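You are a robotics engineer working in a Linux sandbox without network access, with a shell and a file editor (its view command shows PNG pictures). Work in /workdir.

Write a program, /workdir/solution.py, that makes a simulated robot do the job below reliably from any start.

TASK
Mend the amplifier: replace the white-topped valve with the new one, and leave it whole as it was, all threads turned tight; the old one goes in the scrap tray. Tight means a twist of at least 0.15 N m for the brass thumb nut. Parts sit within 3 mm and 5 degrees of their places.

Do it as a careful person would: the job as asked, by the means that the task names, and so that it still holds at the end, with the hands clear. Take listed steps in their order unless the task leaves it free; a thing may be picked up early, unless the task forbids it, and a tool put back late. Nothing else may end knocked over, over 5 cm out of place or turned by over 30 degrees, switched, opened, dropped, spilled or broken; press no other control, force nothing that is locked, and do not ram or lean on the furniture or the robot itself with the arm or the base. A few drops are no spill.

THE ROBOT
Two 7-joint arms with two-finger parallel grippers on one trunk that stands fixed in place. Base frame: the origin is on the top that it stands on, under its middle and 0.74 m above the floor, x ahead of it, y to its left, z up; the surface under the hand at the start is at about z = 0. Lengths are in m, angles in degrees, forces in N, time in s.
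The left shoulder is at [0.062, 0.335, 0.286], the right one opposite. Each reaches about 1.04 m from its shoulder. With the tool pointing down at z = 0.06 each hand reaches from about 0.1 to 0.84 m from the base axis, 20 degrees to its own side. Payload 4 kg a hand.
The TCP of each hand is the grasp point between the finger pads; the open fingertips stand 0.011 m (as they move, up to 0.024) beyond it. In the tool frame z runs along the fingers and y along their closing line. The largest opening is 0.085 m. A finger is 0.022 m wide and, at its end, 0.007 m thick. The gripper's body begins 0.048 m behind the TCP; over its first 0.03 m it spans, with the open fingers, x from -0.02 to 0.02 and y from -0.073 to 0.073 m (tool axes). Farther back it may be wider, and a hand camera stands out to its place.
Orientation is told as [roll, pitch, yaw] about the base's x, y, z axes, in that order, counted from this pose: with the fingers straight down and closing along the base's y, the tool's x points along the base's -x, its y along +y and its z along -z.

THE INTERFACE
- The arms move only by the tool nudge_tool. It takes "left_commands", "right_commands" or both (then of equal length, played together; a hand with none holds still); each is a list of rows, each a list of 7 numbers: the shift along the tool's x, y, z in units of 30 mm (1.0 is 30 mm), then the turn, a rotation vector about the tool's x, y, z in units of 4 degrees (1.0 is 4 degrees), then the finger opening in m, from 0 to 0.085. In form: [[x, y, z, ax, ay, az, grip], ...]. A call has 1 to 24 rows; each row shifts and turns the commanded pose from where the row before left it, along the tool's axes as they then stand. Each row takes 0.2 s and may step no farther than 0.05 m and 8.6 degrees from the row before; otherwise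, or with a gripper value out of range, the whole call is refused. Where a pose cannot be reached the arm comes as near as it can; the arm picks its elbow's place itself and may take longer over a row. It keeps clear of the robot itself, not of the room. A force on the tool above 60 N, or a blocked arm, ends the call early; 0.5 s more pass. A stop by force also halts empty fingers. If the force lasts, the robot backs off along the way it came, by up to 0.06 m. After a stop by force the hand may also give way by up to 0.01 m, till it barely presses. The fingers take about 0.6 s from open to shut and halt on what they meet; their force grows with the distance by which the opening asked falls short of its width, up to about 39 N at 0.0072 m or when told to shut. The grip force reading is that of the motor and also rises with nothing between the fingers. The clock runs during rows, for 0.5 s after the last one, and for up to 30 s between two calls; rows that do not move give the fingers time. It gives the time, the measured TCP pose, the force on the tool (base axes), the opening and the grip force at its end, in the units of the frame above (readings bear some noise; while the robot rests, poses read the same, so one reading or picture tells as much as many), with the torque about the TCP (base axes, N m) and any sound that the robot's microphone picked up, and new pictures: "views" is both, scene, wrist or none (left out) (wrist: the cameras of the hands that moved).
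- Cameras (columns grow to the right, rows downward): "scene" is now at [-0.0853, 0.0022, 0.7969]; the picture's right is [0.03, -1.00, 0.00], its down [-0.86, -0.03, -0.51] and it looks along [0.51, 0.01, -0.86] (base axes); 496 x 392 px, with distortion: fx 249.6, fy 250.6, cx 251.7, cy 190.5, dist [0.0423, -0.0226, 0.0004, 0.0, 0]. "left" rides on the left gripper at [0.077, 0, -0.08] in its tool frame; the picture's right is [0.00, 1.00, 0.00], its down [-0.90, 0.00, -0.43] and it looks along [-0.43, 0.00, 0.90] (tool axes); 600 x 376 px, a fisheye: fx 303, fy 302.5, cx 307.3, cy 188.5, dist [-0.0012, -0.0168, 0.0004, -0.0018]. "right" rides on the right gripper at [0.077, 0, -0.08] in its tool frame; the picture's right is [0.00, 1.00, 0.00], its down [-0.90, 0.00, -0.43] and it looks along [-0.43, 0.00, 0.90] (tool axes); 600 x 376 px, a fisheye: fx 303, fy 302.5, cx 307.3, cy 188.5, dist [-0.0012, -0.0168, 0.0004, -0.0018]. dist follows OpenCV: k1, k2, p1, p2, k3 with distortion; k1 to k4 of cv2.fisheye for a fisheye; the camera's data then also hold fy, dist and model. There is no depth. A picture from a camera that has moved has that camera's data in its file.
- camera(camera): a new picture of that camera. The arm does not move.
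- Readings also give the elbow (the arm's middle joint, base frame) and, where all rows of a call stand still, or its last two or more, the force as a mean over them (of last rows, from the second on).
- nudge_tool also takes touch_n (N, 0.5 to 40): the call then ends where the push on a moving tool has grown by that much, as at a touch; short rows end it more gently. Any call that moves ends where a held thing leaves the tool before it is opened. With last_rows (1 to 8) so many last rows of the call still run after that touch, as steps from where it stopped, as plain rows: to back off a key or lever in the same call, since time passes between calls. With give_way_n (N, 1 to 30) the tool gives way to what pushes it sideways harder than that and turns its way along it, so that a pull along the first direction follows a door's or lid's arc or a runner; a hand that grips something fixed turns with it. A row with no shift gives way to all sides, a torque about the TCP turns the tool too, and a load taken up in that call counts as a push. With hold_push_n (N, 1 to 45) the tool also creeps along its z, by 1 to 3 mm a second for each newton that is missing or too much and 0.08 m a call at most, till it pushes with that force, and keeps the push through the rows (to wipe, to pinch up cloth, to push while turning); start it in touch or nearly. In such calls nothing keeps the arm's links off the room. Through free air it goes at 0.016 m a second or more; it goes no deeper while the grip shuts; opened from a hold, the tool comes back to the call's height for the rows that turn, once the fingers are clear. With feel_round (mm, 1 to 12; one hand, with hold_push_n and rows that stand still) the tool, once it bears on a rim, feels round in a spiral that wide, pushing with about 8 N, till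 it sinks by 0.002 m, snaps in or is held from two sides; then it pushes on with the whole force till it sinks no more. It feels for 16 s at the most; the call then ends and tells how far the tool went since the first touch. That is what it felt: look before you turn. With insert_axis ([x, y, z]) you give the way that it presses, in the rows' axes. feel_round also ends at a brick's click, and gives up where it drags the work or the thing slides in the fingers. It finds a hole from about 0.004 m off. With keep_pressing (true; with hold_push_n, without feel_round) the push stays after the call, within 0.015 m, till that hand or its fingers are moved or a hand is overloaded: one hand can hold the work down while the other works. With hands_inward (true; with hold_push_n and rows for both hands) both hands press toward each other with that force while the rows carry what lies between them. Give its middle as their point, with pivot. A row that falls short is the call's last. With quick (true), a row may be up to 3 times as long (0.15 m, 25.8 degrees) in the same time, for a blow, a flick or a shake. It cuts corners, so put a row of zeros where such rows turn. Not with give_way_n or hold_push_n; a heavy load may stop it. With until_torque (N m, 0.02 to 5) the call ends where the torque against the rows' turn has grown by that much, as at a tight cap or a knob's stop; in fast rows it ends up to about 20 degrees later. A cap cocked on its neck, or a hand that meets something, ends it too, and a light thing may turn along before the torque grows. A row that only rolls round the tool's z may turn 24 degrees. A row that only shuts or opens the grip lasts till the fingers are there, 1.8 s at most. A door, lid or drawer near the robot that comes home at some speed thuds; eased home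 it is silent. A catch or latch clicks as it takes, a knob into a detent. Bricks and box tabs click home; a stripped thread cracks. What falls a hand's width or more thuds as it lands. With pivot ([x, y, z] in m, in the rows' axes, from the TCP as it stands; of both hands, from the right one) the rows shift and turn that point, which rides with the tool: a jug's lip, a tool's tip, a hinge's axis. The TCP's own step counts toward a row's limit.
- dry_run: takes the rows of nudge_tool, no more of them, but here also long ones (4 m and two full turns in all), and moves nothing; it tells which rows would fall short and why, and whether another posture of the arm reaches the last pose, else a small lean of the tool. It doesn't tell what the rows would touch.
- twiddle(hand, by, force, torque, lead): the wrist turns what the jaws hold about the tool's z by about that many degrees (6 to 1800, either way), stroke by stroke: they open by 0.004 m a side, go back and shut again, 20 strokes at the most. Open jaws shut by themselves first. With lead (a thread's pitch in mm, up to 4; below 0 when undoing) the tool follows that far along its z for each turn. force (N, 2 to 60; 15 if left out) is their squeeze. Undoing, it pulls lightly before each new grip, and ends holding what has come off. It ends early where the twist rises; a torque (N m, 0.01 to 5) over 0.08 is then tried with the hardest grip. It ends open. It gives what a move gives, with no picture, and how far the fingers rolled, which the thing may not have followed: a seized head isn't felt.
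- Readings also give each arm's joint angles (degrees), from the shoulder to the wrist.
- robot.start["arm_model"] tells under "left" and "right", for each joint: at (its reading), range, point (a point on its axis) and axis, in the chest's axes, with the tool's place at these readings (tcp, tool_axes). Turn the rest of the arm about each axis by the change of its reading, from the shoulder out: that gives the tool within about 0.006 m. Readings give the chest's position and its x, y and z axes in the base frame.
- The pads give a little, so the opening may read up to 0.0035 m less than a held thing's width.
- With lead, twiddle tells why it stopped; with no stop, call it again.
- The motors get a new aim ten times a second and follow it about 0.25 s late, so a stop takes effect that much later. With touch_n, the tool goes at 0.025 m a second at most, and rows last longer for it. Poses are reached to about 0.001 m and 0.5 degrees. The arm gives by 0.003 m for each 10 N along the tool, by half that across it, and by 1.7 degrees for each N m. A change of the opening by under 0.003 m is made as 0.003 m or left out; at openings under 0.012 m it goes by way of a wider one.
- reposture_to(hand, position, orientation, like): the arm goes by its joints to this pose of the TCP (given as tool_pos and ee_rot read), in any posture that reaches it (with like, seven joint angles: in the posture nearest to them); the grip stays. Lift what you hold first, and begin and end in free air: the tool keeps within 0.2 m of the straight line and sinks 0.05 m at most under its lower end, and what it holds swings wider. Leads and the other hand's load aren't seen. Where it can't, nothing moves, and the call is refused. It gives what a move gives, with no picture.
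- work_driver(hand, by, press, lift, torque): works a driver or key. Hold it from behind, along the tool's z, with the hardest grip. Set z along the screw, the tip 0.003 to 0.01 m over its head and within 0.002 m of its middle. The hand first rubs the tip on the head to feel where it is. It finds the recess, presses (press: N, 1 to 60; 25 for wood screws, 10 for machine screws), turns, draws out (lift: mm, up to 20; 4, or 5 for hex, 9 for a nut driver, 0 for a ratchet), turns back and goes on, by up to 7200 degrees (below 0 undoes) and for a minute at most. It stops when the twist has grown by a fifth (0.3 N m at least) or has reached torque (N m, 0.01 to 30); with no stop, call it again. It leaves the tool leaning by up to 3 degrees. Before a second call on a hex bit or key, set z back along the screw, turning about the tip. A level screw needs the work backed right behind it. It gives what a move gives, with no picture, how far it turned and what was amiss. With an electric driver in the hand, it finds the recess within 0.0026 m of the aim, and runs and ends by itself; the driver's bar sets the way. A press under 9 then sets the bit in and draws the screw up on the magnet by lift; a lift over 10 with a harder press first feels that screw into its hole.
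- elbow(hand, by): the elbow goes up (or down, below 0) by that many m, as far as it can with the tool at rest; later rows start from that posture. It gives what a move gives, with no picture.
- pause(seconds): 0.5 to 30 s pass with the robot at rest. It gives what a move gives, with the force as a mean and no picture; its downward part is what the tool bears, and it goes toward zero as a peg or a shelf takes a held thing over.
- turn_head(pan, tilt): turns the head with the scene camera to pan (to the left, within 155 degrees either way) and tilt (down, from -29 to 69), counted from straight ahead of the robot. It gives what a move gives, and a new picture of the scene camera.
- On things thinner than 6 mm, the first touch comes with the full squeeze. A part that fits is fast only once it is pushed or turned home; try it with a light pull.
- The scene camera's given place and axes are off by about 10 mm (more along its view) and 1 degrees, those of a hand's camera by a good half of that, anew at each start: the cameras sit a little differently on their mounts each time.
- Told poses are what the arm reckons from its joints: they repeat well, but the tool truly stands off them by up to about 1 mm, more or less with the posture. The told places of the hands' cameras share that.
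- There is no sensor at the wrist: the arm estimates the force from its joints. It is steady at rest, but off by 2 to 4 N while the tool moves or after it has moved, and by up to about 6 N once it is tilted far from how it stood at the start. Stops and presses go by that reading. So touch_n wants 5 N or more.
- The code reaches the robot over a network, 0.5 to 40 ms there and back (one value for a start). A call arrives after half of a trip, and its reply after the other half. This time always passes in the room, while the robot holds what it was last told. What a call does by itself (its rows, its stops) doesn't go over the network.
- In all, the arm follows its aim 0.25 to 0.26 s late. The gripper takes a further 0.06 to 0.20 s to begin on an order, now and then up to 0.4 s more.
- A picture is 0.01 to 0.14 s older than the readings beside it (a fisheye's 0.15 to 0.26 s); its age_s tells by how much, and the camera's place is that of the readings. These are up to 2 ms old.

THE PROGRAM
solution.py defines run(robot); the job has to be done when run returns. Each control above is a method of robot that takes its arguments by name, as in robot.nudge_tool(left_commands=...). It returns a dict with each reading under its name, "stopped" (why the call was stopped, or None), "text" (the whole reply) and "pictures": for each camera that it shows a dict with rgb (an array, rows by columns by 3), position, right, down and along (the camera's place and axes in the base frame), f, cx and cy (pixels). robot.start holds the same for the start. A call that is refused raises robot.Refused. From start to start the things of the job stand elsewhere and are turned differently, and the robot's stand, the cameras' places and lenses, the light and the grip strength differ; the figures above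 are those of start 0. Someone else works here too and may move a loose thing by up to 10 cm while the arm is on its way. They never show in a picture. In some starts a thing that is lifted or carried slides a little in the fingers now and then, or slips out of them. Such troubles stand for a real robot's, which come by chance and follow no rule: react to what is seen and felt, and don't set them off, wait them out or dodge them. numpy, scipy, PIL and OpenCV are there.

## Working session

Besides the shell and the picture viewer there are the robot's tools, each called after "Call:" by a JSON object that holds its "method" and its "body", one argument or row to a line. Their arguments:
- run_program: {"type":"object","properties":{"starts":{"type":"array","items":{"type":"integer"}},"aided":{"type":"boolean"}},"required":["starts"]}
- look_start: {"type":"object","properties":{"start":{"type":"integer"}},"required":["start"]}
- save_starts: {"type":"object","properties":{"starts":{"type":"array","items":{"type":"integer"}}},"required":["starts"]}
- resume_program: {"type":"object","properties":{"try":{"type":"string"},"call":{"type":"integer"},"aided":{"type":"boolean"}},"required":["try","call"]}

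Start 0 reads:
clock: 0.0
left_tool_pos: [0.3566, 0.1198, 0.4245]
left_ee_rot: [0.0, 0.0, 0.0]
left_ft_force: [0.0, 0.0, 0.0]
left_wrist_torque: [0.0, 0.0, 0.0]
left_finger_gap: 0.0852
left_gripper_force: 0.0
left_joint angles: [27.3, 7.3, -9.3, 77.3, 1.2, 95.5, 143.6]
left_elbow: [0.1088, 0.3109, 0.7029]
right_tool_pos: [0.3249, -0.1902, 0.4012]
right_ee_rot: [0.1, -0.1, 0.0]
right_ft_force: [0.0, 0.0, 0.0]
right_wrist_torque: [0.0, 0.0, 0.0]
right_finger_gap: 0.0852
right_gripper_force: 0.0
right_joint angles: [29.7, -2.2, 2.1, 91.4, 0.1, 90.7, 152.4]
right_elbow: [0.0489, -0.3421, 0.7062]
chest position: [-0.0001, -0.0001, 0.2859]
chest axes: [[1.0, 0.0004, 0.0], [-0.0004, 1.0, 0.0], [0.0, 0.0, 1.0]]
head pan, tilt: [1.6, 59.6]
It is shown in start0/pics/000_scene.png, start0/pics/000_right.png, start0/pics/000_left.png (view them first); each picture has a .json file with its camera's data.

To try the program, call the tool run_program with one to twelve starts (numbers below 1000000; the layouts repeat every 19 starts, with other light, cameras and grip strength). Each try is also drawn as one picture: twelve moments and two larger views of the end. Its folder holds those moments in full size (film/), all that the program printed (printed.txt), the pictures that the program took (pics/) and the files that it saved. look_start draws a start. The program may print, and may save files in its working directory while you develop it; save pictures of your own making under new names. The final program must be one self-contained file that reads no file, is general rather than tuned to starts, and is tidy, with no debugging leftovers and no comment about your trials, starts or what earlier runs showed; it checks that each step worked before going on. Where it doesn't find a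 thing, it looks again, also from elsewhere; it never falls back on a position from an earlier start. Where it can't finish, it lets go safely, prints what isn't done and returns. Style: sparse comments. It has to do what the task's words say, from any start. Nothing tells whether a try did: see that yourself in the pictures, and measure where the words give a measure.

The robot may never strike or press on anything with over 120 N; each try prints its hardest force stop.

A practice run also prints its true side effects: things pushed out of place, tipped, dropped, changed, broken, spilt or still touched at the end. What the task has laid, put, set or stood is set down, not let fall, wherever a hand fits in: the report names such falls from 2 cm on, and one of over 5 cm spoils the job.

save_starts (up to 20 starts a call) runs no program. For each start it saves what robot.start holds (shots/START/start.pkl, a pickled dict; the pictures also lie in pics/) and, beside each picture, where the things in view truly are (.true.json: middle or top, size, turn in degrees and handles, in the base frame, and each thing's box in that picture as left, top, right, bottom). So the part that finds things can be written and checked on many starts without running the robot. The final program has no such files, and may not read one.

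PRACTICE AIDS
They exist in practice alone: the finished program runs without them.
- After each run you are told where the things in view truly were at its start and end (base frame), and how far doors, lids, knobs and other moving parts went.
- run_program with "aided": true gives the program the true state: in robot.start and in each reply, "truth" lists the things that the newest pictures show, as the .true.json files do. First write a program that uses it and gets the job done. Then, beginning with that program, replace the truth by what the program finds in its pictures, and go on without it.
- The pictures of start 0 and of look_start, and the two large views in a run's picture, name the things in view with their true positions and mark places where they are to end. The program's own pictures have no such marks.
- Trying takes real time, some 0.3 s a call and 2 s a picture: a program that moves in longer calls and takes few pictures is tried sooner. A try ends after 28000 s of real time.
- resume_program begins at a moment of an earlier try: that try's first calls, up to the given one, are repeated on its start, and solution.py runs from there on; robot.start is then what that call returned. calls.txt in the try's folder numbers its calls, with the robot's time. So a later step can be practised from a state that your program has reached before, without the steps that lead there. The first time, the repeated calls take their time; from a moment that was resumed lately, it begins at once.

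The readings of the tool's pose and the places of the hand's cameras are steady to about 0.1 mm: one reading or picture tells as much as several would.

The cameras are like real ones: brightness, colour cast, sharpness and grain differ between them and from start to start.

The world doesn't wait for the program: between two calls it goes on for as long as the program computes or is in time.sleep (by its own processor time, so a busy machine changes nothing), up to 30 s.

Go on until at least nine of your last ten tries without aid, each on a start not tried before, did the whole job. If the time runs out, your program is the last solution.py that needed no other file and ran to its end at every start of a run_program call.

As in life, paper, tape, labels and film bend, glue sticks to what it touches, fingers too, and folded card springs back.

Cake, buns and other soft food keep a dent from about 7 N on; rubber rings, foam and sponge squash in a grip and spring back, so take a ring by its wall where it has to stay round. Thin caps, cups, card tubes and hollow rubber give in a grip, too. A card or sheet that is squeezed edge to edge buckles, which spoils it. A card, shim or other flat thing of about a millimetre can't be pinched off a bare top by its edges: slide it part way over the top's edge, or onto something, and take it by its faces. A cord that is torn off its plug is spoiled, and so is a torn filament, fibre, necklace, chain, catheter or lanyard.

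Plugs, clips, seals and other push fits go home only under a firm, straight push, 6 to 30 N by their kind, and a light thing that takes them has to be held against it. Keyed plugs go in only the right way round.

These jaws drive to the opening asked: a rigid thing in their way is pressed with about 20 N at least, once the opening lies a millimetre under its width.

```bash
cd /workdir; ls -laR . | head -50; cat start0/pics/*.json; nproc; free -g; python3 -V
```

```text
.:
total 16
drwxr-xr-x  4 agent agent 4096 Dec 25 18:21 .
drwxr-xr-x 22 root  root  4096 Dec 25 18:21 ..
drwxr-xr-x  2 agent agent 4096 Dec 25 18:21 pics
drwxr-xr-x  3 agent agent 4096 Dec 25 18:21 start0

./pics:
total 8
drwxr-xr-x 2 agent agent 4096 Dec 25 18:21 .
drwxr-xr-x 4 agent agent 4096 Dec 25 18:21 ..

./start0:
total 12
drwxr-xr-x 3 agent agent 4096 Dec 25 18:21 .
drwxr-xr-x 4 agent agent 4096 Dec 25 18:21 ..
drwxr-xr-x 2 agent agent 4096 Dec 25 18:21 pics

./start0/pics:
total 952
drwxr-xr-x 2 agent agent   4096 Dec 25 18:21 .
drwxr-xr-x 3 agent agent   4096 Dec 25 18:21 ..
-rw-r--r-- 1 agent agent    273 Jan  1  1970 000_left.json
-rw-r--r-- 1 agent agent 324109 Jan  1  1970 000_left.png
-rw-r--r-- 1 agent agent    272 Jan  1  1970 000_right.json
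-rw-r--r-- 1 agent agent 343150 Jan  1  1970 000_right.png
-rw-r--r-- 1 agent agent    273 Jan  1  1970 000_scene.json
-rw-r--r-- 1 agent agent 278585 Jan  1  1970 000_scene.png
{"position": [0.2804, 0.1198, 0.5047], "right": [-0.0013, 1.0, 0.0002], "down": [0.9029, 0.0011, 0.4299], "along": [0.4299, 0.0008, -0.9029], "f": 303.0, "cx": 307.3, "cy": 188.5, "fy": 302.5, "dist": [-0.0012, -0.0168, 0.0004, -0.0018], "model": "fisheye", "age_s": 0.203}{"position": [0.2471, -0.1904, 0.4803], "right": [-0.002, 1.0, 0.0018], "down": [0.9026, 0.001, 0.4305], "along": [0.4305, 0.0024, -0.9026], "f": 303.0, "cx": 307.3, "cy": 188.5, "fy": 302.5, "dist": [-0.0012, -0.0168, 0.0004, -0.0018], "model": "fisheye", "age_s": 0.173}{"position": [-0.0853, 0.0022, 0.7969], "right": [0.0291, -0.9996, 0.0], "down": [-0.862, -0.0251, -0.5063], "along": [0.5061, 0.0147, -0.8623], "f": 249.6, "cx": 251.7, "cy": 190.5, "fy": 250.6, "dist": [0.0423, -0.0226, 0.0004, 0.0, 0], "model": "radial", "age_s": 0.033}2
               total        used        free      shared  buff/cache   available
Mem:               3           0           3           0           0           3
Swap:              0           0           0
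Python 3.13.15
```

View /workdir/start0/pics/000_scene.png

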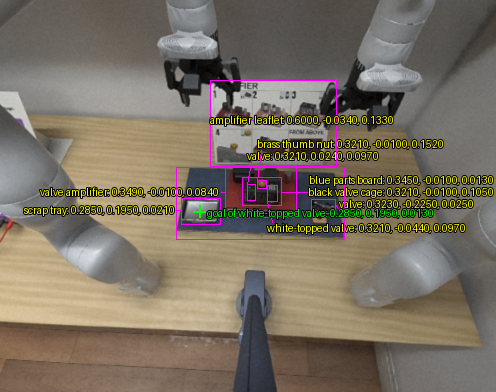

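View /workdir/start0/pics/000_right.png

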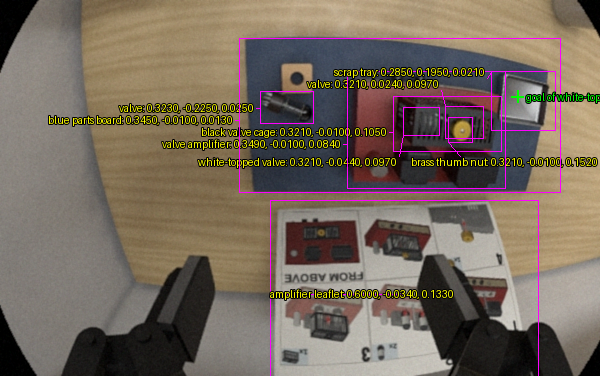

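View /workdir/start0/pics/000_left.png

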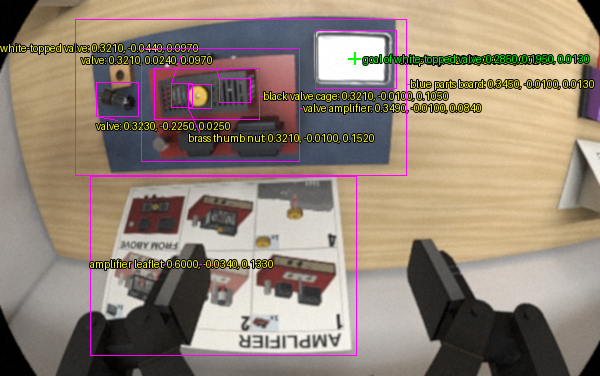

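Call:
{"method": "save_starts", "body": {
  "starts": [0,1,2,3,4,5,6,7,8,9,10,11,12,13,14,15,16,17,18]
}}

```text
shots/0: start.pkl, pics/000_scene.true.json, pics/000_right.true.json, pics/000_left.true.json
shots/1: start.pkl, pics/000_scene.true.json, pics/000_right.true.json, pics/000_left.true.json
shots/2: start.pkl, pics/000_scene.true.json, pics/000_right.true.json, pics/000_left.true.json
shots/3: start.pkl, pics/000_scene.true.json, pics/000_right.true.json, pics/000_left.true.json
shots/4: start.pkl, pics/000_scene.true.json, pics/000_right.true.json, pics/000_left.true.json
shots/5: start.pkl, pics/000_scene.true.json, pics/000_right.true.json, pics/000_left.true.json
shots/6: start.pkl, pics/000_scene.true.json, pics/000_right.true.json, pics/000_left.true.json
shots/7: start.pkl, pics/000_scene.true.json, pics/000_right.true.json, pics/000_left.true.json
shots/8: start.pkl, pics/000_scene.true.json, pics/000_right.true.json, pics/000_left.true.json
shots/9: start.pkl, pics/000_scene.true.json, pics/000_right.true.json, pics/000_left.true.json
shots/10: start.pkl, pics/000_scene.true.json, pics/000_right.true.json, pics/000_left.true.json
shots/11: start.pkl, pics/000_scene.true.json, pics/000_right.true.json, pics/000_left.true.json
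shots/12: start.pkl, pics/000_scene.true.json, pics/000_right.true.json, pics/000_left.true.json
shots/13: start.pkl, pics/000_scene.true.json, pics/000_right.true.json, pics/000_left.true.json
shots/14: start.pkl, pics/000_scene.true.json, pics/000_right.true.json, pics/000_left.true.json
shots/15: start.pkl, pics/000_scene.true.json, pics/000_right.true.json, pics/000_left.true.json
shots/16: start.pkl, pics/000_scene.true.json, pics/000_right.true.json, pics/000_left.true.json
shots/17: start.pkl, pics/000_scene.true.json, pics/000_right.true.json, pics/000_left.true.json
shots/18: start.pkl, pics/000_scene.true.json, pics/000_right.true.json, pics/000_left.true.json
```

```bash
cd /workdir; ls -R shots/0; cat shots/0/pics/000_left.true.json; echo; python3 -c "
import pickle
d=pickle.load(open('shots/0/start.pkl','rb'))
for k,v in d.items():
    if k=='pictures':
        for c,p in v.items(): print(c,{a:(b if a!='rgb' else b.shape) for a,b in p.items()})
    else: print(k,repr(v))
"; python3 -c "import cv2,scipy,numpy;print(cv2.__version__,scipy.__version__,numpy.__version__)"; pip list 2>/dev/null
```

```text
shots/0:
pics
start.pkl

shots/0/pics:
000_left.json
000_left.png
000_left.true.json
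000_right.json
000_right.png
000_right.true.json
000_scene.json
000_scene.png
000_scene.true.json
{"time_s": 0.0, "things": [{"name": "black valve cage", "centre": [0.321, -0.01, 0.105], "size": [0.118, 0.05, 0.08], "yaw": -90.0, "tilt": 0, "foot_top_z": [0.065, 0.145], "box": [154, 68, 259, 119]}, {"name": "valve", "centre": [0.321, 0.024, 0.097], "size": [0.032, 0.032, 0.083], "yaw": -90.0, "tilt": 0, "foot_top_z": [0.055, 0.138], "box": [219, 78, 250, 102]}, {"name": "valve", "centre": [0.323, -0.225, 0.025], "size": [0.032, 0.032, 0.083], "yaw": 68.0, "tilt": 92, "foot_top_z": [0.007, 0.042], "box": [96, 82, 138, 116]}, {"name": "brass thumb nut", "centre": [0.321, -0.01, 0.152], "size": [0.025, 0.025, 0.013], "yaw": -90.0, "tilt": 0, "foot_top_z": [0.145, 0.158], "box": [188, 84, 211, 108]}, {"name": "white-topped valve", "centre": [0.321, -0.044, 0.097], "size": [0.032, 0.032, 0.083], "yaw": -90.0, "tilt": 0, "foot_top_z": [0.055, 0.138], "box": [171, 83, 192, 107]}, {"name": "scrap tray", "top": [0.285, 0.195, 0.013], "size": [0.11, 0.076], "yaw": -90.0}, {"name": "valve amplifier", "centre": [0.349, -0.01, 0.084], "size": [0.23, 0.162, 0.15], "yaw": -90.0, "tilt": 0, "foot_top_z": [0.009, 0.159], "box": [141, 48, 299, 161]}, {"name": "scrap tray", "centre": [0.285, 0.195, 0.021], "size": [0.12, 0.085, 0.024], "yaw": -90.0, "tilt": 0, "foot_top_z": [0.009, 0.033], "box": [315, 30, 396, 88]}, {"name": "blue parts board", "centre": [0.345, -0.01, 0.013], "size": [0.56, 0.26, 0.025], "yaw": -90.0, "tilt": 0, "foot_top_z": [0.0, 0.025], "box": [75, 19, 406, 175]}, {"name": "amplifier leaflet", "centre": [0.6, -0.034, 0.133], "size": [0.42, 0.193, 0.265], "yaw": -88.0, "tilt": 0, "foot_top_z": [0.0, 0.265], "box": [90, 176, 356, 355]}]}
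stopped None
text 'clock: 0.0\nleft_tool_pos: [0.3566, 0.1198, 0.4245]\nleft_ee_rot: [0.0, 0.0, 0.0]\nleft_ft_force: [0.0, 0.0, 0.0]\nleft_wrist_torque: [0.0, 0.0, 0.0]\nleft_finger_gap: 0.0852\nleft_gripper_force: 0.0\nleft_joint angles: [27.3, 7.3, -9.3, 77.3, 1.2, 95.5, 143.6]\nleft_elbow: [0.1088, 0.3109, 0.7029]\nright_tool_pos: [0.3249, -0.1902, 0.4012]\nright_ee_rot: [0.1, -0.1, 0.0]\nright_ft_force: [0.0, 0.0, 0.0]\nright_wrist_torque: [0.0, 0.0, 0.0]\nright_finger_gap: 0.0852\nright_gripper_force: 0.0\nright_joint angles: [29.7, -2.2, 2.1, 91.4, 0.1, 90.7, 152.4]\nright_elbow: [0.0489, -0.3421, 0.7062]\nchest position: [-0.0001, -0.0001, 0.2859]\nchest axes: [[1.0, 0.0004, 0.0], [-0.0004, 1.0, 0.0], [0.0, 0.0, 1.0]]\nhead pan, tilt: [1.6, 59.6]'
clock 0.0
left_tool_pos [0.3566, 0.1198, 0.4245]
left_ee_rot [0.0, 0.0, 0.0]
left_ft_force [0.0, 0.0, 0.0]
left_wrist_torque [0.0, 0.0, 0.0]
left_finger_gap 0.0852
left_gripper_force 0.0
left_joint angles [27.3, 7.3, -9.3, 77.3, 1.2, 95.5, 143.6]
left_elbow [0.1088, 0.3109, 0.7029]
right_tool_pos [0.3249, -0.1902, 0.4012]
right_ee_rot [0.1, -0.1, 0.0]
right_ft_force [0.0, 0.0, 0.0]
right_wrist_torque [0.0, 0.0, 0.0]
right_finger_gap 0.0852
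right_gripper_force 0.0
right_joint angles [29.7, -2.2, 2.1, 91.4, 0.1, 90.7, 152.4]
right_elbow [0.0489, -0.3421, 0.7062]
chest position [-0.0001, -0.0001, 0.2859]
chest axes [[1.0, 0.0004, 0.0], [-0.0004, 1.0, 0.0], [0.0, 0.0, 1.0]]
head pan, tilt [1.6, 59.6]
scene {'position': array([-0.0853,  0.0022,  0.7969]), 'right': array([ 0.0291, -0.9996,  0.    ]), 'down': array([-0.862 , -0.0251, -0.5063]), 'along': array([ 0.5061,  0.0147, -0.8623]), 'f': 249.6, 'cx': 251.7, 'cy': 190.5, 'fy': 250.6, 'dist': array([ 0.0423, -0.0226,  0.0004,  0.    ,  0.    ]), 'model': 'radial', 'age_s': 0.033, 'rgb': (392, 496, 3)}
right {'position': array([ 0.2471, -0.1904,  0.4803]), 'right': array([-0.002 ,  1.    ,  0.0018]), 'down': array([0.9026, 0.001 , 0.4305]), 'along': array([ 0.4305,  0.0024, -0.9026]), 'f': 303.0, 'cx': 307.3, 'cy': 188.5, 'fy': 302.5, 'dist': array([-0.0012, -0.0168,  0.0004, -0.0018]), 'model': 'fisheye', 'age_s': 0.173, 'rgb': (376, 600, 3)}
left {'position': array([0.2804, 0.1198, 0.5047]), 'right': array([-1.3e-03,  1.0e+00,  2.0e-04]), 'down': array([0.9029, 0.0011, 0.4299]), 'along': array([ 4.299e-01,  8.000e-04, -9.029e-01]), 'f': 303.0, 'cx': 307.3, 'cy': 188.5, 'fy': 302.5, 'dist': array([-0.0012, -0.0168,  0.0004, -0.0018]), 'model': 'fisheye', 'age_s': 0.203, 'rgb': (376, 600, 3)}
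arm_model {'left': {'at': [27.3, 7.26, -9.33, 77.29, 1.18, 95.5, 143.6], 'range': [[-175.0, 175.0], [-126.0, 126.0], [-175.0, 175.0], [2.0, 145.0], [-175.0, 175.0], [-117.0, 117.0], [-175.0, 175.0]], 'point': [[0.06, 0.33, -0.1283], [0.0625, 0.3348, 0.0], [0.089, 0.3282, 0.2087], [0.1089, 0.3109, 0.4176], [0.272, 0.1826, 0.4378], [0.3567, 0.1198, 0.4481], [0.3567, 0.1196, 0.2806]], 'axis': [[0.0, 0.0, -1.0], [0.4586, 0.8886, 0.0], [0.1123, -0.058, 0.992], [0.5954, 0.8032, -0.0205], [0.8007, -0.5912, 0.0966], [0.5939, 0.8045, 0.0], [0.0007, -0.0005, -1.0]], 'slides': [False, False, False, False, False, False, False], 'tcp': [0.3568, 0.1195, 0.1386], 'tool_axes': [[-1.0, 0.0006, -0.0007], [0.0006, 1.0, -0.0005], [0.0007, -0.0005, -1.0]]}, 'right': {'at': [29.7, -2.16, 2.06, 91.35, 0.06, 90.71, 152.36], 'range': [[-175.0, 175.0], [-126.0, 126.0], [-175.0, 175.0], [2.0, 145.0], [-175.0, 175.0], [-117.0, 117.0], [-175.0, 175.0]], 'point': [[0.06, -0.33, -0.1283], [0.0627, -0.3347, 0.0], [0.0589, -0.3441, 0.2103], [0.0491, -0.3424, 0.4205], [0.2308, -0.2401, 0.4234], [0.3245, -0.1908, 0.4249], [0.3247, -0.1905, 0.2575]], 'axis': [[0.0, 0.0, 1.0], [-0.4954, 0.8687, 0.0], [0.0327, 0.0187, -0.9993], [-0.4639, 0.8859, 0.0014], [-0.8858, -0.4638, -0.0141], [-0.4639, 0.8859, 0.0002], [-0.0014, -0.001, 1.0]], 'slides': [False, False, False, False, False, False, False], 'tcp': [0.3249, -0.1903, 0.1154], 'tool_axes': [[-1.0, 0.0, -0.0014], [0.0, 1.0, 0.001], [0.0014, 0.001, -1.0]]}}
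4.12.0 1.16.1 2.3.5
```

```bash
cd /workdir; mkdir -p dev v; cat > dev/ls_truth.py <<'E'
import json,pickle,glob
for s in range(19):
    d=pickle.load(open(f'shots/{s}/start.pkl','rb'))
    th={}
    for c in ['scene','left','right']:
        for t in json.load(open(f'shots/{s}/pics/000_{c}.true.json'))['things']:
            k=(t['name'],tuple(t.get('centre',t.get('top'))))
            th[k]=t
    print('==',s,d['left_tool_pos'],d['left_ee_rot'],d['right_tool_pos'],d['right_ee_rot'],d['chest position'],d['head pan, tilt'])
    for k in sorted(th):
        t=th[k]
        print('   ',t['name'],t.get('centre',t.get('top')),t['size'],t.get('yaw'),t.get('tilt'),t.get('foot_top_z'))
E
python3 dev/ls_truth.py
```

```text
== 0 [0.3566, 0.1198, 0.4245] [0.0, 0.0, 0.0] [0.3249, -0.1902, 0.4012] [0.1, -0.1, 0.0] [-0.0001, -0.0001, 0.2859] [1.6, 59.6]
    amplifier leaflet [0.6, -0.034, 0.133] [0.42, 0.193, 0.265] -88.0 0 [0.0, 0.265]
    black valve cage [0.321, -0.01, 0.105] [0.118, 0.05, 0.08] -90.0 0 [0.065, 0.145]
    blue parts board [0.345, -0.01, 0.013] [0.56, 0.26, 0.025] -90.0 0 [0.0, 0.025]
    brass thumb nut [0.321, -0.01, 0.152] [0.025, 0.025, 0.013] -90.0 0 [0.145, 0.158]
    scrap tray [0.285, 0.195, 0.013] [0.11, 0.076] -90.0 None None
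    scrap tray [0.285, 0.195, 0.021] [0.12, 0.085, 0.024] -90.0 0 [0.009, 0.033]
    valve [0.321, 0.024, 0.097] [0.032, 0.032, 0.083] -90.0 0 [0.055, 0.138]
    valve [0.323, -0.225, 0.025] [0.032, 0.032, 0.083] 68.0 92 [0.007, 0.042]
    valve amplifier [0.349, -0.01, 0.084] [0.23, 0.162, 0.15] -90.0 0 [0.009, 0.159]
    white-topped valve [0.321, -0.044, 0.097] [0.032, 0.032, 0.083] -90.0 0 [0.055, 0.138]
== 1 [0.2829, 0.2481, 0.4402] [0.0, 0.0, 0.0] [0.3738, -0.0422, 0.4496] [0.0, 0.0, 0.0] [-0.0001, -0.0, 0.286] [8.7, 62.3]
    amplifier leaflet [0.607, 0.081, 0.133] [0.42, 0.193, 0.265] -92.0 0 [0.0, 0.265]
    black valve cage [0.321, 0.09, 0.105] [0.118, 0.05, 0.08] -90.0 0 [0.065, 0.145]
    brass thumb nut [0.321, 0.09, 0.152] [0.025, 0.025, 0.013] -90.0 0 [0.145, 0.158]
    scrap tray [0.285, 0.295, 0.013] [0.11, 0.076] -90.0 None None
    scrap tray [0.285, 0.295, 0.021] [0.12, 0.085, 0.024] -90.0 0 [0.009, 0.033]
    valve [0.269, -0.175, 0.025] [0.032, 0.032, 0.083] 51.0 92 [0.007, 0.042]
    valve [0.321, 0.124, 0.097] [0.032, 0.032, 0.083] -90.0 0 [0.055, 0.138]
    valve amplifier [0.349, 0.09, 0.084] [0.23, 0.162, 0.15] -90.0 0 [0.009, 0.159]
    white-topped valve [0.321, 0.056, 0.097] [0.032, 0.032, 0.083] -90.0 0 [0.055, 0.138]
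== 2 [0.383, 0.2538, 0.3649] [0.0, 0.0, 0.0] [0.4265, -0.1714, 0.3428] [0.0, 0.0, 0.1] [0.0, -0.0, 0.2857] [0.7, 63.5]
    amplifier leaflet [0.553, 0.055, 0.133] [0.42, 0.193, 0.265] -94.0 0 [0.0, 0.265]
    black valve cage [0.271, 0.04, 0.105] [0.118, 0.05, 0.08] -90.0 0 [0.065, 0.145]
    blue parts board [0.295, 0.04, 0.013] [0.56, 0.26, 0.025] -90.0 0 [0.0, 0.025]
    brass thumb nut [0.271, 0.04, 0.152] [0.025, 0.025, 0.013] -90.0 0 [0.145, 0.158]
    scrap tray [0.235, 0.245, 0.013] [0.11, 0.076] -90.0 None None
    scrap tray [0.235, 0.245, 0.021] [0.12, 0.085, 0.024] -90.0 0 [0.009, 0.033]
    valve [0.218, -0.234, 0.024] [0.032, 0.032, 0.083] -22.0 90 [0.007, 0.04]
    valve [0.271, 0.074, 0.097] [0.032, 0.032, 0.083] -90.0 0 [0.055, 0.138]
    valve amplifier [0.299, 0.04, 0.084] [0.23, 0.162, 0.15] -90.0 0 [0.009, 0.159]
    white-topped valve [0.271, 0.006, 0.097] [0.032, 0.032, 0.083] -90.0 0 [0.055, 0.138]
== 3 [0.4399, 0.1345, 0.32] [0.0, 0.0, 0.0] [0.315, -0.2059, 0.366] [0.0, 0.0, 0.0] [0.0001, -0.0, 0.2858] [-24.0, 67.2]
    amplifier leaflet [0.498, -0.012, 0.133] [0.42, 0.193, 0.265] -91.0 0 [0.0, 0.265]
    black valve cage [0.221, -0.01, 0.105] [0.118, 0.05, 0.08] -90.0 0 [0.065, 0.145]
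    blue parts board [0.245, -0.01, 0.013] [0.56, 0.26, 0.025] -90.0 0 [0.0, 0.025]
    brass thumb nut [0.221, -0.01, 0.152] [0.025, 0.025, 0.013] -90.0 0 [0.145, 0.158]
    scrap tray [0.185, 0.195, 0.013] [0.11, 0.076] -90.0 None None
    scrap tray [0.185, 0.195, 0.021] [0.12, 0.085, 0.024] -90.0 0 [0.009, 0.033]
    valve [0.182, -0.313, 0.019] [0.032, 0.032, 0.083] -12.0 82 [-0.009, 0.047]
    valve [0.221, 0.024, 0.097] [0.032, 0.032, 0.083] -90.0 0 [0.055, 0.138]
    valve amplifier [0.249, -0.01, 0.084] [0.23, 0.162, 0.15] -90.0 0 [0.009, 0.159]
    white-topped valve [0.221, -0.044, 0.097] [0.032, 0.032, 0.083] -90.0 0 [0.055, 0.138]
== 4 [0.3618, 0.1031, 0.3473] [0.0, -0.1, 0.0] [0.3451, -0.151, 0.4289] [0.1, -0.1, 0.0] [0.0002, 0.0001, 0.2859] [-11.8, 67.0]
    amplifier leaflet [0.611, -0.092, 0.133] [0.42, 0.193, 0.265] -90.0 0 [0.0, 0.265]
    black valve cage [0.321, -0.01, 0.105] [0.118, 0.05, 0.08] -90.0 0 [0.065, 0.145]
    blue parts board [0.345, -0.01, 0.013] [0.56, 0.26, 0.025] -90.0 0 [0.0, 0.025]
    brass thumb nut [0.321, -0.01, 0.152] [0.025, 0.025, 0.013] -90.0 0 [0.145, 0.158]
    scrap tray [0.285, 0.195, 0.013] [0.11, 0.076] -90.0 None None
    scrap tray [0.285, 0.195, 0.021] [0.12, 0.085, 0.024] -90.0 0 [0.009, 0.033]
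    valve [0.152, -0.24, 0.015] [0.032, 0.032, 0.083] 26.0 92 [-0.005, 0.036]
    valve [0.321, 0.024, 0.097] [0.032, 0.032, 0.083] -90.0 0 [0.055, 0.138]
    valve amplifier [0.349, -0.01, 0.084] [0.23, 0.162, 0.15] -90.0 0 [0.009, 0.159]
    white-topped valve [0.321, -0.044, 0.097] [0.032, 0.032, 0.083] -90.0 0 [0.055, 0.138]
== 5 [0.3448, 0.1515, 0.4264] [0.0, -0.1, 0.2] [0.4048, -0.2183, 0.379] [0.0, -0.1, 0.0] [-0.0, -0.0002, 0.2857] [1.4, 65.2]
    amplifier leaflet [0.603, -0.002, 0.133] [0.42, 0.193, 0.265] -89.0 0 [0.0, 0.265]
    black valve cage [0.321, -0.01, 0.105] [0.118, 0.05, 0.08] -90.0 0 [0.065, 0.145]
    blue parts board [0.345, -0.01, 0.013] [0.56, 0.26, 0.025] -90.0 0 [0.0, 0.025]
    brass thumb nut [0.321, -0.01, 0.152] [0.025, 0.025, 0.013] -90.0 0 [0.145, 0.158]
    scrap tray [0.285, 0.195, 0.013] [0.11, 0.076] -90.0 None None
    scrap tray [0.285, 0.195, 0.021] [0.12, 0.085, 0.024] -90.0 0 [0.009, 0.033]
    valve [0.185, -0.227, 0.015] [0.032, 0.032, 0.083] -24.0 94 [-0.009, 0.039]
    valve [0.321, 0.024, 0.097] [0.032, 0.032, 0.083] -90.0 0 [0.055, 0.138]
    valve amplifier [0.349, -0.01, 0.084] [0.23, 0.162, 0.15] -90.0 0 [0.009, 0.159]
    white-topped valve [0.321, -0.044, 0.097] [0.032, 0.032, 0.083] -90.0 0 [0.055, 0.138]
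== 6 [0.346, 0.1488, 0.4284] [0.0, -0.1, 0.1] [0.3294, -0.1815, 0.4314] [0.0, 0.0, 0.1] [-0.0, 0.0, 0.2857] [15.8, 66.0]
    amplifier leaflet [0.501, -0.007, 0.133] [0.42, 0.193, 0.265] -91.0 0 [0.0, 0.265]
    black valve cage [0.221, -0.01, 0.105] [0.118, 0.05, 0.08] -90.0 0 [0.065, 0.145]
    brass thumb nut [0.221, -0.01, 0.152] [0.025, 0.025, 0.013] -90.0 0 [0.145, 0.158]
    scrap tray [0.185, 0.195, 0.013] [0.11, 0.076] -90.0 None None
    scrap tray [0.185, 0.195, 0.021] [0.12, 0.085, 0.024] -90.0 0 [0.009, 0.033]
    valve [0.221, 0.024, 0.097] [0.032, 0.032, 0.083] -90.0 0 [0.055, 0.138]
    valve [0.278, -0.212, 0.025] [0.032, 0.032, 0.083] -137.0 92 [0.007, 0.042]
    valve amplifier [0.249, -0.01, 0.084] [0.23, 0.162, 0.15] -90.0 0 [0.009, 0.159]
    white-topped valve [0.221, -0.044, 0.097] [0.032, 0.032, 0.083] -90.0 0 [0.055, 0.138]
== 7 [0.3737, 0.2679, 0.3563] [-0.1, -0.1, 0.1] [0.4421, -0.1272, 0.32] [0.0, 0.0, 0.0] [0.0001, 0.0, 0.2857] [7.7, 68.8]
    amplifier leaflet [0.563, 0.015, 0.133] [0.42, 0.193, 0.265] -91.0 0 [0.0, 0.265]
    black valve cage [0.271, 0.04, 0.105] [0.118, 0.05, 0.08] -90.0 0 [0.065, 0.145]
    blue parts board [0.295, 0.04, 0.013] [0.56, 0.26, 0.025] -90.0 0 [0.0, 0.025]
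    brass thumb nut [0.271, 0.04, 0.152] [0.025, 0.025, 0.013] -90.0 0 [0.145, 0.158]
    scrap tray [0.235, 0.245, 0.013] [0.11, 0.076] -90.0 None None
    scrap tray [0.235, 0.245, 0.021] [0.12, 0.085, 0.024] -90.0 0 [0.009, 0.033]
    valve [0.177, -0.204, 0.025] [0.032, 0.032, 0.083] -57.0 92 [0.007, 0.042]
    valve [0.271, 0.074, 0.097] [0.032, 0.032, 0.083] -90.0 0 [0.055, 0.138]
    valve amplifier [0.299, 0.04, 0.084] [0.23, 0.162, 0.15] -90.0 0 [0.009, 0.159]
    white-topped valve [0.271, 0.006, 0.097] [0.032, 0.032, 0.083] -90.0 0 [0.055, 0.138]
== 8 [0.3219, 0.195, 0.4402] [0.0, 0.0, -0.1] [0.3642, -0.0929, 0.3693] [0.0, 0.0, -0.1] [-0.0001, 0.0001, 0.2857] [-2.5, 68.8]
    amplifier leaflet [0.552, 0.061, 0.133] [0.42, 0.193, 0.265] -92.0 0 [0.0, 0.265]
    black valve cage [0.271, 0.04, 0.105] [0.118, 0.05, 0.08] -90.0 0 [0.065, 0.145]
    blue parts board [0.295, 0.04, 0.013] [0.56, 0.26, 0.025] -90.0 0 [0.0, 0.025]
    brass thumb nut [0.271, 0.04, 0.152] [0.025, 0.025, 0.013] -90.0 0 [0.145, 0.158]
    scrap tray [0.235, 0.245, 0.013] [0.11, 0.076] -90.0 None None
    scrap tray [0.235, 0.245, 0.021] [0.12, 0.085, 0.024] -90.0 0 [0.009, 0.033]
    valve [0.155, -0.219, 0.021] [0.032, 0.032, 0.083] 139.0 78 [-0.003, 0.045]
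    valve [0.271, 0.074, 0.097] [0.032, 0.032, 0.083] -90.0 0 [0.055, 0.138]
    valve amplifier [0.299, 0.04, 0.084] [0.23, 0.162, 0.15] -90.0 0 [0.009, 0.159]
    white-topped valve [0.271, 0.006, 0.097] [0.032, 0.032, 0.083] -90.0 0 [0.055, 0.138]
== 9 [0.3498, 0.1378, 0.3601] [0.0, 0.0, 0.0] [0.3257, -0.1878, 0.3838] [0.0, 0.1, 0.0] [-0.0, 0.0001, 0.2857] [-5.9, 68.1]
    amplifier leaflet [0.509, -0.086, 0.133] [0.42, 0.193, 0.265] -90.0 0 [0.0, 0.265]
    black valve cage [0.221, -0.01, 0.105] [0.118, 0.05, 0.08] -90.0 0 [0.065, 0.145]
    blue parts board [0.245, -0.01, 0.013] [0.56, 0.26, 0.025] -90.0 0 [0.0, 0.025]
    brass thumb nut [0.221, -0.01, 0.152] [0.025, 0.025, 0.013] -90.0 0 [0.145, 0.158]
    scrap tray [0.185, 0.195, 0.013] [0.11, 0.076] -90.0 None None
    scrap tray [0.185, 0.195, 0.021] [0.12, 0.085, 0.024] -90.0 0 [0.009, 0.033]
    valve [0.221, 0.024, 0.097] [0.032, 0.032, 0.083] -90.0 0 [0.055, 0.138]
    valve [0.26, -0.344, 0.015] [0.032, 0.032, 0.083] 156.0 94 [-0.009, 0.039]
    valve amplifier [0.249, -0.01, 0.084] [0.23, 0.162, 0.15] -90.0 0 [0.009, 0.159]
    white-topped valve [0.221, -0.044, 0.097] [0.032, 0.032, 0.083] -90.0 0 [0.055, 0.138]
== 10 [0.4177, 0.1927, 0.3537] [-0.1, -0.1, 0.1] [0.3494, -0.1386, 0.3881] [0.0, 0.0, 0.1] [-0.0001, 0.0, 0.2859] [7.5, 68.7]
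    amplifier leaflet [0.549, 0.0, 0.133] [0.42, 0.193, 0.265] -87.0 0 [0.0, 0.265]
    black valve cage [0.271, 0.04, 0.105] [0.118, 0.05, 0.08] -90.0 0 [0.065, 0.145]
    blue parts board [0.295, 0.04, 0.013] [0.56, 0.26, 0.025] -90.0 0 [0.0, 0.025]
    brass thumb nut [0.271, 0.04, 0.152] [0.025, 0.025, 0.013] -90.0 0 [0.145, 0.158]
    scrap tray [0.235, 0.245, 0.013] [0.11, 0.076] -90.0 None None
    scrap tray [0.235, 0.245, 0.021] [0.12, 0.085, 0.024] -90.0 0 [0.009, 0.033]
    valve [0.173, -0.228, 0.024] [0.032, 0.032, 0.083] 177.0 95 [-0.002, 0.05]
    valve [0.271, 0.074, 0.097] [0.032, 0.032, 0.083] -90.0 0 [0.055, 0.138]
    valve amplifier [0.299, 0.04, 0.084] [0.23, 0.162, 0.15] -90.0 0 [0.009, 0.159]
    white-topped valve [0.271, 0.006, 0.097] [0.032, 0.032, 0.083] -90.0 0 [0.055, 0.138]
== 11 [0.3744, 0.0383, 0.4481] [0.0, -0.1, 0.1] [0.3037, -0.2221, 0.4249] [0.0, 0.0, 0.0] [0.0001, 0.0001, 0.2859] [1.9, 63.6]
    amplifier leaflet [0.555, -0.045, 0.133] [0.42, 0.193, 0.265] -87.0 0 [0.0, 0.265]
    black valve cage [0.271, -0.06, 0.105] [0.118, 0.05, 0.08] -90.0 0 [0.065, 0.145]
    blue parts board [0.295, -0.06, 0.013] [0.56, 0.26, 0.025] -90.0 0 [0.0, 0.025]
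    brass thumb nut [0.271, -0.06, 0.152] [0.025, 0.025, 0.013] -90.0 0 [0.145, 0.158]
    scrap tray [0.235, 0.145, 0.013] [0.11, 0.076] -90.0 None None
    valve [0.271, -0.026, 0.097] [0.032, 0.032, 0.083] -90.0 0 [0.055, 0.138]
    valve [0.276, -0.253, 0.025] [0.032, 0.032, 0.083] 117.0 92 [0.007, 0.042]
    valve amplifier [0.299, -0.06, 0.084] [0.23, 0.162, 0.15] -90.0 0 [0.009, 0.159]
    white-topped valve [0.271, -0.094, 0.097] [0.032, 0.032, 0.083] -90.0 0 [0.055, 0.138]
== 12 [0.358, 0.1148, 0.3746] [0.0, 0.0, 0.0] [0.3496, -0.1405, 0.3561] [0.0, -0.1, -0.1] [-0.0002, -0.0001, 0.2858] [-0.4, 65.6]
    amplifier leaflet [0.507, 0.023, 0.133] [0.42, 0.193, 0.265] -90.0 0 [0.0, 0.265]
    black valve cage [0.221, -0.01, 0.105] [0.118, 0.05, 0.08] -90.0 0 [0.065, 0.145]
    blue parts board [0.245, -0.01, 0.013] [0.56, 0.26, 0.025] -90.0 0 [0.0, 0.025]
    brass thumb nut [0.221, -0.01, 0.152] [0.025, 0.025, 0.013] -90.0 0 [0.145, 0.158]
    scrap tray [0.185, 0.195, 0.013] [0.11, 0.076] -90.0 None None
    scrap tray [0.185, 0.195, 0.021] [0.12, 0.085, 0.024] -90.0 0 [0.009, 0.033]
    valve [0.221, 0.024, 0.097] [0.032, 0.032, 0.083] -90.0 0 [0.055, 0.138]
    valve [0.232, -0.226, 0.025] [0.032, 0.032, 0.083] -133.0 92 [0.007, 0.042]
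    valve amplifier [0.249, -0.01, 0.084] [0.23, 0.162, 0.15] -90.0 0 [0.009, 0.159]
    white-topped valve [0.221, -0.044, 0.097] [0.032, 0.032, 0.083] -90.0 0 [0.055, 0.138]
== 13 [0.3747, 0.032, 0.4499] [0.1, 0.0, 0.0] [0.3403, -0.309, 0.4086] [0.0, 0.0, 0.1] [0.0001, -0.0001, 0.2857] [-5.1, 57.0]
    amplifier leaflet [0.546, -0.141, 0.133] [0.42, 0.193, 0.265] -88.0 0 [0.0, 0.265]
    black valve cage [0.271, -0.11, 0.105] [0.118, 0.05, 0.08] -90.0 0 [0.065, 0.145]
    brass thumb nut [0.271, -0.11, 0.152] [0.025, 0.025, 0.013] -90.0 0 [0.145, 0.158]
    scrap tray [0.235, 0.095, 0.013] [0.11, 0.076] -90.0 None None
    valve [0.271, -0.076, 0.097] [0.032, 0.032, 0.083] -90.0 0 [0.055, 0.138]
    valve [0.292, -0.354, 0.025] [0.032, 0.032, 0.083] -151.0 92 [0.007, 0.042]
    valve amplifier [0.299, -0.11, 0.084] [0.23, 0.162, 0.15] -90.0 0 [0.009, 0.159]
    white-topped valve [0.271, -0.144, 0.097] [0.032, 0.032, 0.083] -90.0 0 [0.055, 0.138]
== 14 [0.3288, 0.182, 0.4495] [0.0, 0.0, 0.0] [0.3675, -0.0801, 0.4373] [0.0, 0.0, 0.1] [-0.0, -0.0, 0.286] [18.9, 63.9]
    amplifier leaflet [0.539, 0.106, 0.133] [0.42, 0.193, 0.265] -90.0 0 [0.0, 0.265]
    black valve cage [0.271, 0.04, 0.105] [0.118, 0.05, 0.08] -90.0 0 [0.065, 0.145]
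    brass thumb nut [0.271, 0.04, 0.152] [0.025, 0.025, 0.013] -90.0 0 [0.145, 0.158]
    scrap tray [0.235, 0.245, 0.013] [0.11, 0.076] -90.0 None None
    scrap tray [0.235, 0.245, 0.021] [0.12, 0.085, 0.024] -90.0 0 [0.009, 0.033]
    valve [0.271, 0.074, 0.097] [0.032, 0.032, 0.083] -90.0 0 [0.055, 0.138]
    valve [0.304, -0.22, 0.025] [0.032, 0.032, 0.083] 3.0 92 [0.007, 0.042]
    valve amplifier [0.299, 0.04, 0.084] [0.23, 0.162, 0.15] -90.0 0 [0.009, 0.159]
    white-topped valve [0.271, 0.006, 0.097] [0.032, 0.032, 0.083] -90.0 0 [0.055, 0.138]
== 15 [0.3104, 0.2116, 0.4357] [-0.1, 0.0, -0.1] [0.3633, -0.096, 0.4322] [0.0, 0.0, 0.0] [0.0, 0.0002, 0.2858] [14.8, 65.6]
    amplifier leaflet [0.553, 0.092, 0.133] [0.42, 0.193, 0.265] -91.0 0 [0.0, 0.265]
    black valve cage [0.271, 0.04, 0.105] [0.118, 0.05, 0.08] -90.0 0 [0.065, 0.145]
    brass thumb nut [0.271, 0.04, 0.152] [0.025, 0.025, 0.013] -90.0 0 [0.145, 0.158]
    scrap tray [0.235, 0.245, 0.013] [0.11, 0.076] -90.0 None None
    scrap tray [0.235, 0.245, 0.021] [0.12, 0.085, 0.024] -90.0 0 [0.009, 0.033]
    valve [0.271, 0.074, 0.097] [0.032, 0.032, 0.083] -90.0 0 [0.055, 0.138]
    valve [0.305, -0.219, 0.025] [0.032, 0.032, 0.083] 87.0 92 [0.007, 0.042]
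    valve amplifier [0.299, 0.04, 0.084] [0.23, 0.162, 0.15] -90.0 0 [0.009, 0.159]
    white-topped valve [0.271, 0.006, 0.097] [0.032, 0.032, 0.083] -90.0 0 [0.055, 0.138]
== 16 [0.3081, 0.2165, 0.4438] [0.0, 0.0, 0.0] [0.3549, -0.1243, 0.3726] [0.0, -0.1, 0.0] [0.0, -0.0, 0.2858] [18.3, 62.9]
    amplifier leaflet [0.551, 0.06, 0.133] [0.42, 0.193, 0.265] -89.0 0 [0.0, 0.265]
    black valve cage [0.271, 0.04, 0.105] [0.118, 0.05, 0.08] -90.0 0 [0.065, 0.145]
    blue parts board [0.295, 0.04, 0.013] [0.56, 0.26, 0.025] -90.0 0 [0.0, 0.025]
    brass thumb nut [0.271, 0.04, 0.152] [0.025, 0.025, 0.013] -90.0 0 [0.145, 0.158]
    scrap tray [0.235, 0.245, 0.013] [0.11, 0.076] -90.0 None None
    scrap tray [0.235, 0.245, 0.021] [0.12, 0.085, 0.024] -90.0 0 [0.009, 0.033]
    valve [0.253, -0.228, 0.024] [0.032, 0.032, 0.083] 56.0 92 [0.004, 0.045]
    valve [0.271, 0.074, 0.097] [0.032, 0.032, 0.083] -90.0 0 [0.055, 0.138]
    valve amplifier [0.299, 0.04, 0.084] [0.23, 0.162, 0.15] -90.0 0 [0.009, 0.159]
    white-topped valve [0.271, 0.006, 0.097] [0.032, 0.032, 0.083] -90.0 0 [0.055, 0.138]
== 17 [0.3569, 0.1201, 0.4426] [-0.1, -0.1, 0.4] [0.3981, -0.2304, 0.3549] [0.0, 0.0, -0.1] [0.0001, -0.0002, 0.286] [-4.4, 63.4]
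    amplifier leaflet [0.596, -0.003, 0.133] [0.42, 0.193, 0.265] -89.0 0 [0.0, 0.265]
    black valve cage [0.321, -0.01, 0.105] [0.118, 0.05, 0.08] -90.0 0 [0.065, 0.145]
    blue parts board [0.345, -0.01, 0.013] [0.56, 0.26, 0.025] -90.0 0 [0.0, 0.025]
    brass thumb nut [0.321, -0.01, 0.152] [0.025, 0.025, 0.013] -90.0 0 [0.145, 0.158]
    scrap tray [0.285, 0.195, 0.013] [0.11, 0.076] -90.0 None None
    scrap tray [0.285, 0.195, 0.021] [0.12, 0.085, 0.024] -90.0 0 [0.009, 0.033]
    valve [0.186, -0.245, 0.015] [0.032, 0.032, 0.083] 157.0 94 [-0.009, 0.039]
    valve [0.321, 0.024, 0.097] [0.032, 0.032, 0.083] -90.0 0 [0.055, 0.138]
    valve amplifier [0.349, -0.01, 0.084] [0.23, 0.162, 0.15] -90.0 0 [0.009, 0.159]
    white-topped valve [0.321, -0.044, 0.097] [0.032, 0.032, 0.083] -90.0 0 [0.055, 0.138]
== 18 [0.3438, 0.1532, 0.4359] [-0.1, -0.1, -0.1] [0.3332, -0.1749, 0.4481] [0.0, 0.0, 0.0] [-0.0, 0.0001, 0.2858] [11.3, 65.7]
    amplifier leaflet [0.49, -0.036, 0.133] [0.42, 0.193, 0.265] -91.0 0 [0.0, 0.265]
    black valve cage [0.221, -0.01, 0.105] [0.118, 0.05, 0.08] -90.0 0 [0.065, 0.145]
    brass thumb nut [0.221, -0.01, 0.152] [0.025, 0.025, 0.013] -90.0 0 [0.145, 0.158]
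    scrap tray [0.185, 0.195, 0.013] [0.11, 0.076] -90.0 None None
    valve [0.221, 0.024, 0.097] [0.032, 0.032, 0.083] -90.0 0 [0.055, 0.138]
    valve [0.248, -0.22, 0.025] [0.032, 0.032, 0.083] 68.0 92 [0.007, 0.042]
    valve amplifier [0.249, -0.01, 0.084] [0.23, 0.162, 0.15] -90.0 0 [0.009, 0.159]
    white-topped valve [0.221, -0.044, 0.097] [0.032, 0.032, 0.083] -90.0 0 [0.055, 0.138]
```

```bash
cd /workdir; cat > dev/mont.py <<'E'
import sys,cv2,numpy as np
def mont(files,out,cols=2,scale=1.0):
    ims=[cv2.imread(f) if isinstance(f,str) else f for f in files]
    ims=[cv2.resize(i,None,fx=scale,fy=scale,interpolation=cv2.INTER_CUBIC if scale>1 else cv2.INTER_AREA) for i in ims]
    h=max(i.shape[0] for i in ims);w=max(i.shape[1] for i in ims)
    rows=(len(ims)+cols-1)//cols
    M=np.zeros((rows*h,cols*w,3),np.uint8)
    for k,i in enumerate(ims):
        M[k//cols*h:k//cols*h+i.shape[0],k%cols*w:k%cols*w+i.shape[1]]=i
    cv2.imwrite(out,M)
if __name__=='__main__':
    mont(sys.argv[4:],sys.argv[1],int(sys.argv[2]),float(sys.argv[3]))
E
python3 dev/mont.py v/a.png 4 1 shots/{0,1,2,3,4,5,6,7,8,9,10,11}/pics/000_scene.png; python3 dev/mont.py v/b.png 1 2.2 shots/0/pics/000_{left,right}.png
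```

```text
(no output)
```

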